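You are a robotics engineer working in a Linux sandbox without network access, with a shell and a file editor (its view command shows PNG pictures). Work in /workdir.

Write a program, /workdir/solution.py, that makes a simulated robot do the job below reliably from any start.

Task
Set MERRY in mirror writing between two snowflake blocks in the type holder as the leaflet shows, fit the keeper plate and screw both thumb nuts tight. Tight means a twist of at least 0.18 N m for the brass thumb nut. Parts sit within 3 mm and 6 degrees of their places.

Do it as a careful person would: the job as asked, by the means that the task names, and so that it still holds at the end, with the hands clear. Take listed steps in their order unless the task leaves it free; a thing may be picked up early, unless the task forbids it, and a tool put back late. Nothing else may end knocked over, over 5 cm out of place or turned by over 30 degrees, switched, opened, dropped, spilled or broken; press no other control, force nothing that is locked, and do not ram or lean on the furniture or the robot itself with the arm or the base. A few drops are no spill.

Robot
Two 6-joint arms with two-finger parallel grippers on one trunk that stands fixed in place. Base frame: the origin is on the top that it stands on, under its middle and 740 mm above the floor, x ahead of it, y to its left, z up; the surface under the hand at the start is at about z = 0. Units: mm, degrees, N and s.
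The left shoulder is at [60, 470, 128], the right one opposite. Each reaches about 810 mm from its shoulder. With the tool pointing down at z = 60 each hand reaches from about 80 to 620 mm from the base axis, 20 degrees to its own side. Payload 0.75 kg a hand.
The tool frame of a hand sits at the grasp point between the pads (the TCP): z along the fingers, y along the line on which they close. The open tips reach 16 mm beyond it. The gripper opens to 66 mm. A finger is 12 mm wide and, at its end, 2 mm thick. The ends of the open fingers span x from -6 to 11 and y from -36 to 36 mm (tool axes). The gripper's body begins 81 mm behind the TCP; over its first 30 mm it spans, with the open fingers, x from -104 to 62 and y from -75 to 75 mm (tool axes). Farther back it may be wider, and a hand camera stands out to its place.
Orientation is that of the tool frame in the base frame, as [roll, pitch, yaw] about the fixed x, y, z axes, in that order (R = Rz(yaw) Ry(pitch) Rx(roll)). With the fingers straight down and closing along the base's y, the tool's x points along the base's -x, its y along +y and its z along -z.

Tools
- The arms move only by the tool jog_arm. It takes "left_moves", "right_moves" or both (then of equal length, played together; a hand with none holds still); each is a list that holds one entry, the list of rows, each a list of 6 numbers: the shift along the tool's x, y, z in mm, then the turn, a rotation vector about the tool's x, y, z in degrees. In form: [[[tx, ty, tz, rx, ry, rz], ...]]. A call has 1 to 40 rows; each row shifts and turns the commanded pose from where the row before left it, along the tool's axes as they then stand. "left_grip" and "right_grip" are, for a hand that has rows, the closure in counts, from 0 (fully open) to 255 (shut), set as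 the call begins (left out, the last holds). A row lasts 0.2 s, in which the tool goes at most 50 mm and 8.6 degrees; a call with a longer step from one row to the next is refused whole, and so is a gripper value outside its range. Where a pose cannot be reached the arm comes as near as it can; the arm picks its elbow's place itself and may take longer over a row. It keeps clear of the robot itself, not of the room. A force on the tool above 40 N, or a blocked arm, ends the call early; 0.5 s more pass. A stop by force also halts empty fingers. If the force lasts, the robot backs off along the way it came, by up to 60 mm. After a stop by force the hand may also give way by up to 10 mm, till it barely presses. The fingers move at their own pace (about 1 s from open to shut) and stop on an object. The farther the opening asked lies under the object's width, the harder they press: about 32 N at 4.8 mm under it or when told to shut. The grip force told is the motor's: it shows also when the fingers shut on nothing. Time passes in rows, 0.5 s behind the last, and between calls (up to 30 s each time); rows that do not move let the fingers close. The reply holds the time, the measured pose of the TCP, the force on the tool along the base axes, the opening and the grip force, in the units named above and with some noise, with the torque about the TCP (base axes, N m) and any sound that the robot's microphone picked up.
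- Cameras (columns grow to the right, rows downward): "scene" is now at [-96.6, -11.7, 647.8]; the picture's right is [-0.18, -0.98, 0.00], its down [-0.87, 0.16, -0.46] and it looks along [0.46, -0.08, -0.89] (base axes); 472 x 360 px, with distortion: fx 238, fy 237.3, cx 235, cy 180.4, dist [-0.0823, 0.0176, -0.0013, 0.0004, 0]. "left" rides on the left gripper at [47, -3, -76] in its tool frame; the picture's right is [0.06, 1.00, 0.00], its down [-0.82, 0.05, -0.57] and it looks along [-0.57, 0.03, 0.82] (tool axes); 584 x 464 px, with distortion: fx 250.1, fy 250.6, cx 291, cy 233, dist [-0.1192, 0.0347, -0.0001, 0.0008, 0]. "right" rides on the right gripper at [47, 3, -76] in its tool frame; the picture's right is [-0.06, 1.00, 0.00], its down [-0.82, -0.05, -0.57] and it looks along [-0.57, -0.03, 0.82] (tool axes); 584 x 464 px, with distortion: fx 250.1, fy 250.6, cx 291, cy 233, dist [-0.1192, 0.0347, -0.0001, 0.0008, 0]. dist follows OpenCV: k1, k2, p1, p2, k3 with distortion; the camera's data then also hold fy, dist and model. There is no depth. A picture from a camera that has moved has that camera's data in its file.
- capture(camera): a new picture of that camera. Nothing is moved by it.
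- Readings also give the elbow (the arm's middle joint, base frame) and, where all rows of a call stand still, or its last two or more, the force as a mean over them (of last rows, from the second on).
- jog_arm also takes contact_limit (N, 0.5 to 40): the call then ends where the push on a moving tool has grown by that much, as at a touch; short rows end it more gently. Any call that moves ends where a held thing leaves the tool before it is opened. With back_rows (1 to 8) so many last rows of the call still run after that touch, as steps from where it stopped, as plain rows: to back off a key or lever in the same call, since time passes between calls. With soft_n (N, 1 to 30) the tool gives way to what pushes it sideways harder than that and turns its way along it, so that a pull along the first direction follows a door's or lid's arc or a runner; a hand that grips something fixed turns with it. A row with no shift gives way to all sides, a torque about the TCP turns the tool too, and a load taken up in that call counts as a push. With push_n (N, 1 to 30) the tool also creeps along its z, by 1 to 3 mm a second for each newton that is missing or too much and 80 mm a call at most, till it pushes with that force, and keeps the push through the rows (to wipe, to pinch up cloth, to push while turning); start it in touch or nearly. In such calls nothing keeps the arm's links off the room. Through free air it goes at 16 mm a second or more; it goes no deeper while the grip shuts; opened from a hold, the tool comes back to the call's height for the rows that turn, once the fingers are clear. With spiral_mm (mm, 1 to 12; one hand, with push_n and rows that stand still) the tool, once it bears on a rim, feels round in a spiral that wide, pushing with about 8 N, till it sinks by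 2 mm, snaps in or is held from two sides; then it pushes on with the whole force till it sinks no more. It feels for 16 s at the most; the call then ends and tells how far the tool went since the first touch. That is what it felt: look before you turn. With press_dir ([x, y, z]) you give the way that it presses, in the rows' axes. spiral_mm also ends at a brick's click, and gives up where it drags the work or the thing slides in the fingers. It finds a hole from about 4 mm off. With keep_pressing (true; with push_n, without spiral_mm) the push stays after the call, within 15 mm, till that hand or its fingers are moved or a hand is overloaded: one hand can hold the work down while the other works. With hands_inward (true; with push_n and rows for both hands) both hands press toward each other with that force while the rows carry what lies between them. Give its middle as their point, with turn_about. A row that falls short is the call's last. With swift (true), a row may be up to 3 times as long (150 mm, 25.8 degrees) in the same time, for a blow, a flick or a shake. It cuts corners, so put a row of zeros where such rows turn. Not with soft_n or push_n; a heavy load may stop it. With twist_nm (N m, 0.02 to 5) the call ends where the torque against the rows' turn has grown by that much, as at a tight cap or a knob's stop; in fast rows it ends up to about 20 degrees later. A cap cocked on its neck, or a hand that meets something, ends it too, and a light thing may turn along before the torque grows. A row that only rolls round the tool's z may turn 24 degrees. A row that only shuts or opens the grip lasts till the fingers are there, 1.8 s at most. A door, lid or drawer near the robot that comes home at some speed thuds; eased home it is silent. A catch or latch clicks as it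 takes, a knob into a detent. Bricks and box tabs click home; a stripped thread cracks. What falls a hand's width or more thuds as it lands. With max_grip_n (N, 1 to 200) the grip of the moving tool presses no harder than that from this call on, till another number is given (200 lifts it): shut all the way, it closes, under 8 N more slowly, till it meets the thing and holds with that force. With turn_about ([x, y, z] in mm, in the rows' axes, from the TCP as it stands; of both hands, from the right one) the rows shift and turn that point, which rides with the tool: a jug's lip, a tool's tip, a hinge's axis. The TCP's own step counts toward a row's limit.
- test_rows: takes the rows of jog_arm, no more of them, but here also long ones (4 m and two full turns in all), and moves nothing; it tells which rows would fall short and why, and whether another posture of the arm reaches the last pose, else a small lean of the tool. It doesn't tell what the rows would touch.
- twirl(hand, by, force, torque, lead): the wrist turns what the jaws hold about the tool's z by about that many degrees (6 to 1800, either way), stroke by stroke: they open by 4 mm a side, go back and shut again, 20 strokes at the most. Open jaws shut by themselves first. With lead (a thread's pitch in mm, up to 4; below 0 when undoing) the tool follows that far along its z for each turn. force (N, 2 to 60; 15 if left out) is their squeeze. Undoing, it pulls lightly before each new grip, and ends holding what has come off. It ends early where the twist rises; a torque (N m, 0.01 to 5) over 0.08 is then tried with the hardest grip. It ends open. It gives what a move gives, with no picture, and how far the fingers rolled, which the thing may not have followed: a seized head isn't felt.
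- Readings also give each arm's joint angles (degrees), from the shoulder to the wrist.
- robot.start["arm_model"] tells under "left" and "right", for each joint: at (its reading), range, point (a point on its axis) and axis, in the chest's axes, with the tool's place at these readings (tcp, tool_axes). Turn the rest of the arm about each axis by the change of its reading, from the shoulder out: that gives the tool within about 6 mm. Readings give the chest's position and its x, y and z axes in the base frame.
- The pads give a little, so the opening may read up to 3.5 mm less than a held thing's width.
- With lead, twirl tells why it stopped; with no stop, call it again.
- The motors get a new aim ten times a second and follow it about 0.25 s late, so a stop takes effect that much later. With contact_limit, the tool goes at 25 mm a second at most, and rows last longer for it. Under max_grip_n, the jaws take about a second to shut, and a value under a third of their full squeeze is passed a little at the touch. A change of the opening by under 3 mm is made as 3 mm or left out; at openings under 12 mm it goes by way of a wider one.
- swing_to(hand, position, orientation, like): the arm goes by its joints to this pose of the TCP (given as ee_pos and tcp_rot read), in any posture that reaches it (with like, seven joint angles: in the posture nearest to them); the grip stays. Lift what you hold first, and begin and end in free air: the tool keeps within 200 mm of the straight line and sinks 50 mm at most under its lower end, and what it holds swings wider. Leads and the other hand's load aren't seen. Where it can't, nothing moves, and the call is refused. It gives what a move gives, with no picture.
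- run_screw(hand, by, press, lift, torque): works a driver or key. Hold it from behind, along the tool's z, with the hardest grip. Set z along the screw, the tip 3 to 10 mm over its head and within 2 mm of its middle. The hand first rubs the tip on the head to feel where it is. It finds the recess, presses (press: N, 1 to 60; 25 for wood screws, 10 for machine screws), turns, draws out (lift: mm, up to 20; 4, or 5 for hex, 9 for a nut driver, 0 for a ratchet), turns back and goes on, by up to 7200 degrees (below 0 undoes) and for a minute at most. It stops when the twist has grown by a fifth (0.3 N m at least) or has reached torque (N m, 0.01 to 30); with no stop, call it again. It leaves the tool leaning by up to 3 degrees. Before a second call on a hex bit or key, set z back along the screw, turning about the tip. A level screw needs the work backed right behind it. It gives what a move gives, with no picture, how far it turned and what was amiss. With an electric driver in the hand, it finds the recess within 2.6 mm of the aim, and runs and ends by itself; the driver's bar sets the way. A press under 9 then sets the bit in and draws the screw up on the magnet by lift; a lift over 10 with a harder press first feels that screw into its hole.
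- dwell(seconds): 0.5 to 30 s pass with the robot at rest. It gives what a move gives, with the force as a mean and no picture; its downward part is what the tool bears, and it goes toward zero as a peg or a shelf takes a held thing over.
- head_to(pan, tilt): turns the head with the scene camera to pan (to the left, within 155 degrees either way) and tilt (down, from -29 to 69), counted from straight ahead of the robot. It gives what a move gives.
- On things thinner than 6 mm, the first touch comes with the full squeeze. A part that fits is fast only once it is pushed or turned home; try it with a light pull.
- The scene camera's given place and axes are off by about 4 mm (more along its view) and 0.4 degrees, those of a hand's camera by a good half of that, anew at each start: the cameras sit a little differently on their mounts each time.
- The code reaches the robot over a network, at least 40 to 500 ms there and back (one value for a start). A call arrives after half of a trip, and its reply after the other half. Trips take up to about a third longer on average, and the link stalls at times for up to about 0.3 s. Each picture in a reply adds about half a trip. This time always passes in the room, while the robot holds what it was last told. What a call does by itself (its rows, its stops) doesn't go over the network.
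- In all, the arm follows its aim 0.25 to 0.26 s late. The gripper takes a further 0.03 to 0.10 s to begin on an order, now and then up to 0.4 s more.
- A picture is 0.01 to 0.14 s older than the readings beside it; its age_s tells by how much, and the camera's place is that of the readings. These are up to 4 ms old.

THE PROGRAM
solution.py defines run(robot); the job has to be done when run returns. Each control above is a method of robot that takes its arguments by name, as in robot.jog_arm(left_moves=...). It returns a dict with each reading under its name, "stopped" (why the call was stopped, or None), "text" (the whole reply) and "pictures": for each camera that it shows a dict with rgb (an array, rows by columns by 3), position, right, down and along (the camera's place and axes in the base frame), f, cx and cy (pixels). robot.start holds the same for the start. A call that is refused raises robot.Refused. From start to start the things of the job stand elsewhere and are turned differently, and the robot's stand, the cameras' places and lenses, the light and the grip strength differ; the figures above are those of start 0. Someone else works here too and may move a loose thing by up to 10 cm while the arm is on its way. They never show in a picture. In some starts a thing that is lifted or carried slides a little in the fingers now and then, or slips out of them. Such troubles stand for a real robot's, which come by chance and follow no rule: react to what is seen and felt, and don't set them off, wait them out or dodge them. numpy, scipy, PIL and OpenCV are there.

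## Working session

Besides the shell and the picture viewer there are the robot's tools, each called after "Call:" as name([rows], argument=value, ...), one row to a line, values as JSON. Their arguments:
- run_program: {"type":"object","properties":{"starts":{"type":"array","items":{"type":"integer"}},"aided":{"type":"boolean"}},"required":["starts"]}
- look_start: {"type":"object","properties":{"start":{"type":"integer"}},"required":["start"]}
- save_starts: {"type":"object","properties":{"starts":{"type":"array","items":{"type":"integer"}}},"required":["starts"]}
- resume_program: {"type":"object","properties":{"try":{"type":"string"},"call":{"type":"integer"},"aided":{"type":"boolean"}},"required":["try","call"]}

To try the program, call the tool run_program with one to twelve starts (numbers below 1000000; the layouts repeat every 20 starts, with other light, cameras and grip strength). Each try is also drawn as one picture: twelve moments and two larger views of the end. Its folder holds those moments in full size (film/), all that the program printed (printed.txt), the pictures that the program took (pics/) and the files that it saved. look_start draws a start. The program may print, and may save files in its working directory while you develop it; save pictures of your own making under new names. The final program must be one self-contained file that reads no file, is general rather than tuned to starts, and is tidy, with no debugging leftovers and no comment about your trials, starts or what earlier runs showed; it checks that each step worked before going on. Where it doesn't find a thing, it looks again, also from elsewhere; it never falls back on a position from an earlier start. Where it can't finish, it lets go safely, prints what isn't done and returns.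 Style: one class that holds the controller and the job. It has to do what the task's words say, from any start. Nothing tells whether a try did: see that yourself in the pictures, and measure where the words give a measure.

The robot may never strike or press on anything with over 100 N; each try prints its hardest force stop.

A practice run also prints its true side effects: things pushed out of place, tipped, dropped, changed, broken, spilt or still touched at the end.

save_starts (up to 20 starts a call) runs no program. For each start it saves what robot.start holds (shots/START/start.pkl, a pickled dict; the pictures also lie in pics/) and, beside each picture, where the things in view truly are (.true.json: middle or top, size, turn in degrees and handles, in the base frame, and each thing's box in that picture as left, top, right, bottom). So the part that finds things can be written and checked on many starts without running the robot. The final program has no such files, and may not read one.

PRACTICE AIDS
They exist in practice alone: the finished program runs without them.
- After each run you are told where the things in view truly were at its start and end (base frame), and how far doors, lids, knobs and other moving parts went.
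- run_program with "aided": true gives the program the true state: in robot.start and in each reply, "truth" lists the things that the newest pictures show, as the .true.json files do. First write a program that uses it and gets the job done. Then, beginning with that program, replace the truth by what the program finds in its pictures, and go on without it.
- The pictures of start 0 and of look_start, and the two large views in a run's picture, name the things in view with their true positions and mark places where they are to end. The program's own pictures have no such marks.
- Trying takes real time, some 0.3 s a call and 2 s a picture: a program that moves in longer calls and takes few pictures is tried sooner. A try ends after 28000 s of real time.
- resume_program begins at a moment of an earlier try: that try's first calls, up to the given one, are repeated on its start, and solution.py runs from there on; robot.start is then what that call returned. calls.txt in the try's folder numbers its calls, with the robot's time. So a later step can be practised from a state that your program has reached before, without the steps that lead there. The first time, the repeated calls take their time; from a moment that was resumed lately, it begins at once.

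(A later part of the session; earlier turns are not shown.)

View /workdir/tmp/m121.png

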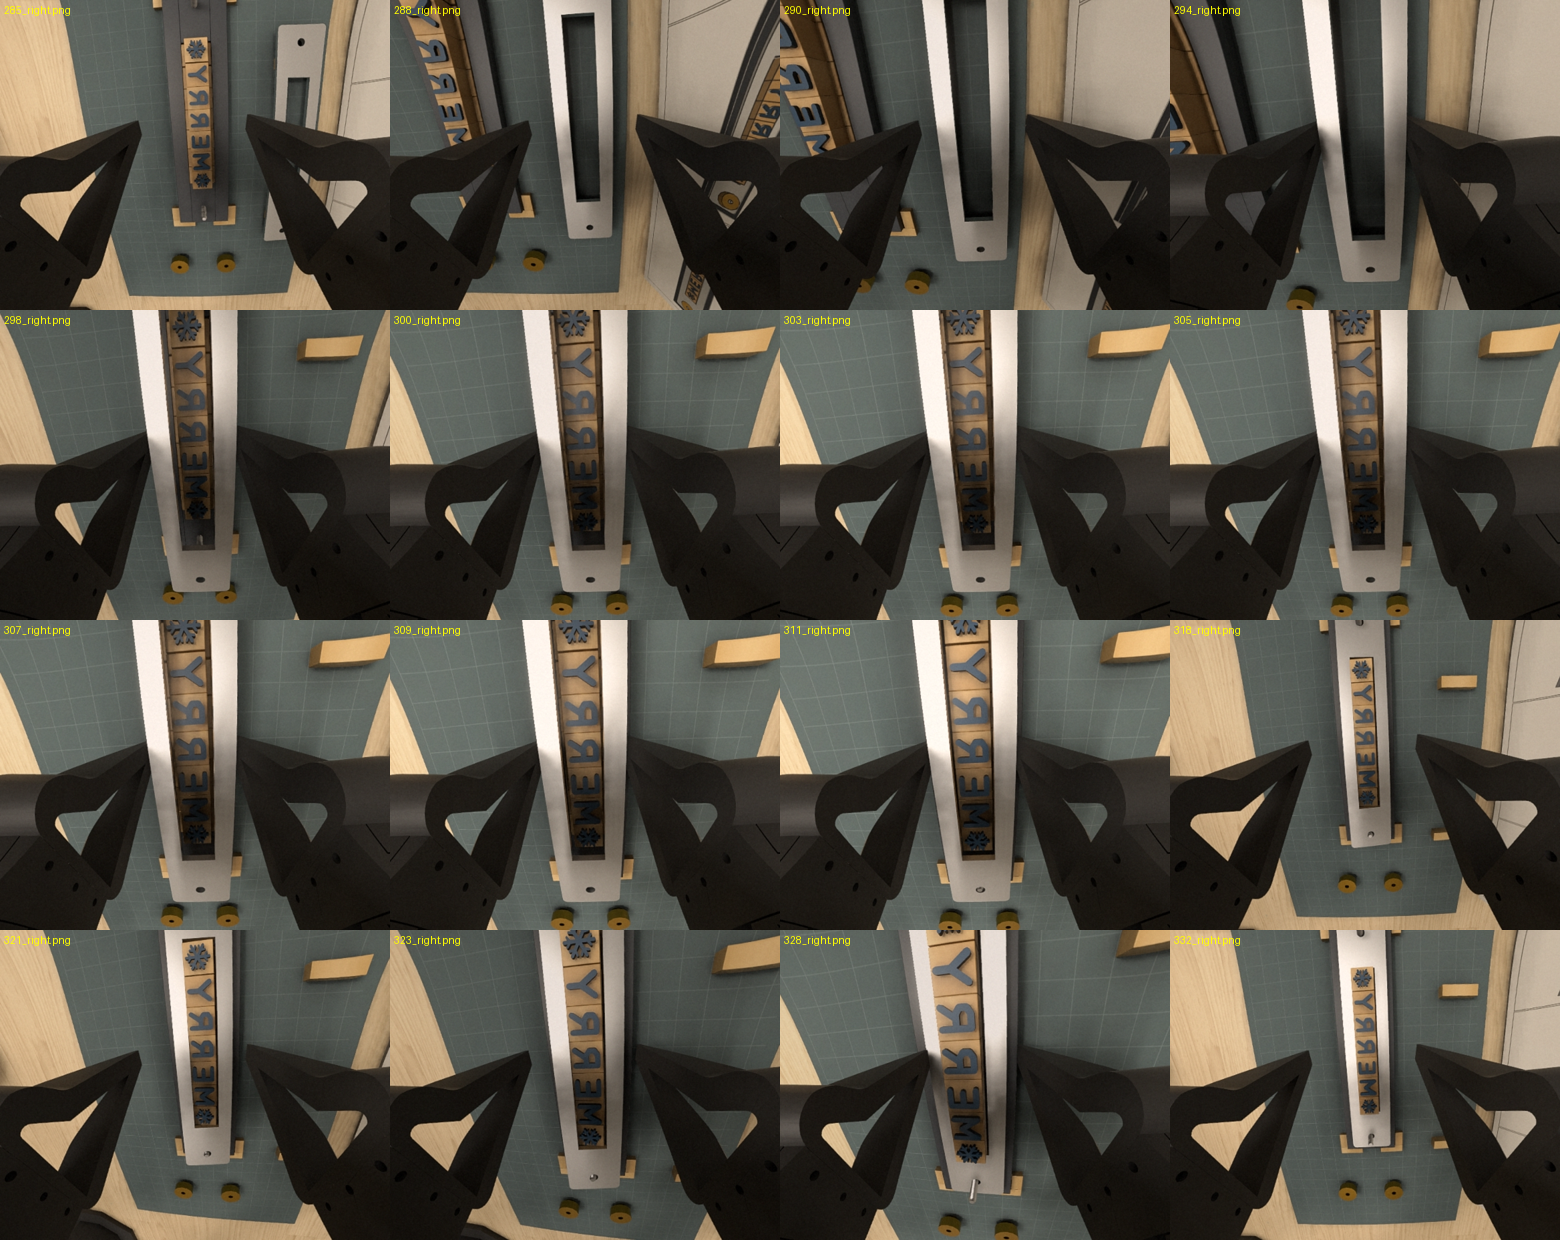

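```bash
cd /workdir; python3 - <<'E'
from PIL import Image
a=Image.open('runs/040_start112/pics/261_right.png').convert('RGB')
b=Image.open('runs/040_start112/pics/289_right.png').convert('RGB')
c=Image.open('runs/040_start112/pics/293_right.png').convert('RGB')
im=Image.new('RGB',(3*480,1200))
for i,t in enumerate((a,b,c)):
    im.paste(t.crop((212,0,372,400)).resize((480,1200),Image.LANCZOS),(i*480,0))
im.save('tmp/m112.png')
E
grep -n -i "snow\|FLAKE" solution.py | head -20
```

```text
50:SNOWFLAKE, PLATE, NUT = "snowflake", "keeper plate", "thumb nut"
52:LINE = [SNOWFLAKE, "M", "E", "R", "R", "Y", SNOWFLAKE]
192:GAPS = {**dict.fromkeys([*STROKES, SNOWFLAKE], (17.5, 24.0)), PLATE: (43.5, 50), NUT: (22.5, 29),
194:OPENINGS = {**dict.fromkeys([*STROKES, SNOWFLAKE], 36.0), PLATE: 66.0, NUT: 42.0, FALLEN_PLATE: 23.0, FALLEN_NUT: 42.0}
213:        self.fields = {kind: self.glyph_field(kind) for kind in [*STROKES, SNOWFLAKE]}
713:        if kind == SNOWFLAKE:
811:                period = 180 if kind in (SNOWFLAKE, "N") else 360
1001:            if new.kind == SNOWFLAKE and abs(yaw_of(np.linalg.inv(part.pose) @ new.pose)) > 90:
1243:            if kind in (SNOWFLAKE, PLATE) and abs(yaw_of(part.pose)) > 90:
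1261:                self.set_gap(arm, np.clip(arm.gap + 14, OPENINGS[SNOWFLAKE], FULL_GAP))
1315:                         and abs(wrapped(yaw_of(block.pose), 180 if kind == SNOWFLAKE else 360)) < 3]
```

View /workdir/tmp/m112.png

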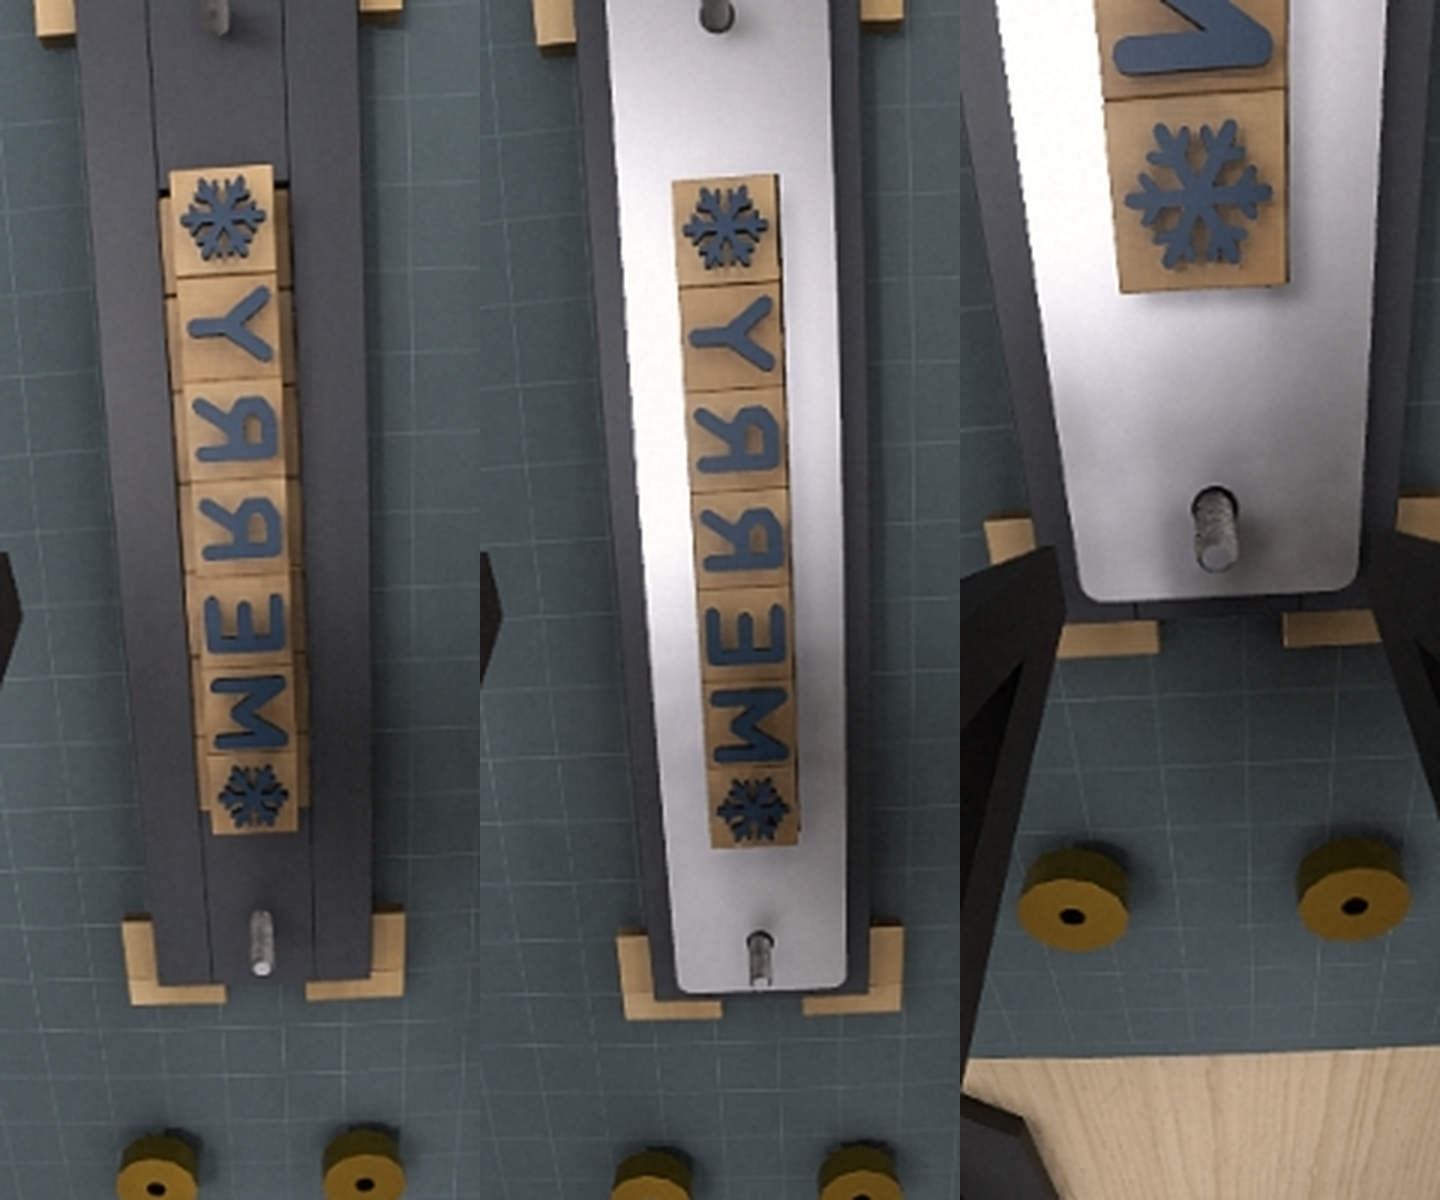

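```bash
cd /workdir; grep -H -v "^Done" runs/039_start*/printed.txt runs/040_start*/printed.txt; echo; grep -l "^Done" runs/039_start*/printed.txt runs/040_start*/printed.txt | wc -l; grep -n -E "open\(|np\.load|pickle|imread|imwrite|truth|^class |^def run|^import|^from" solution.py; cmp solution.py runs/040_start123/solution.py && cmp solution.py runs/039_start100/solution.py && echo identical
```

```text
runs/039_start101/printed.txt:Trouble: the E is no longer where it was seen
runs/039_start102/printed.txt:Trouble: the Y is no longer where it was seen
runs/039_start104/printed.txt:Trouble: the thumb nut is no longer where it was seen
runs/040_start115/printed.txt:Trouble: the R is no longer where it was seen
runs/040_start120/printed.txt:Trouble: the M is no longer where it was seen
runs/040_start121/printed.txt:Trouble: the fingers have missed the keeper plate
runs/040_start122/printed.txt:Trouble: the thumb nut is no longer where it was seen
runs/040_start123/printed.txt:Trouble: the M is no longer where it was seen

24
8:from itertools import product
9:from types import SimpleNamespace
11:import cv2
12:import numpy as np
13:from scipy import ndimage
14:from scipy.optimize import least_squares
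15:from scipy.spatial.transform import Rotation
203:class TypeSetter:
1484:def run(robot):
identical
```

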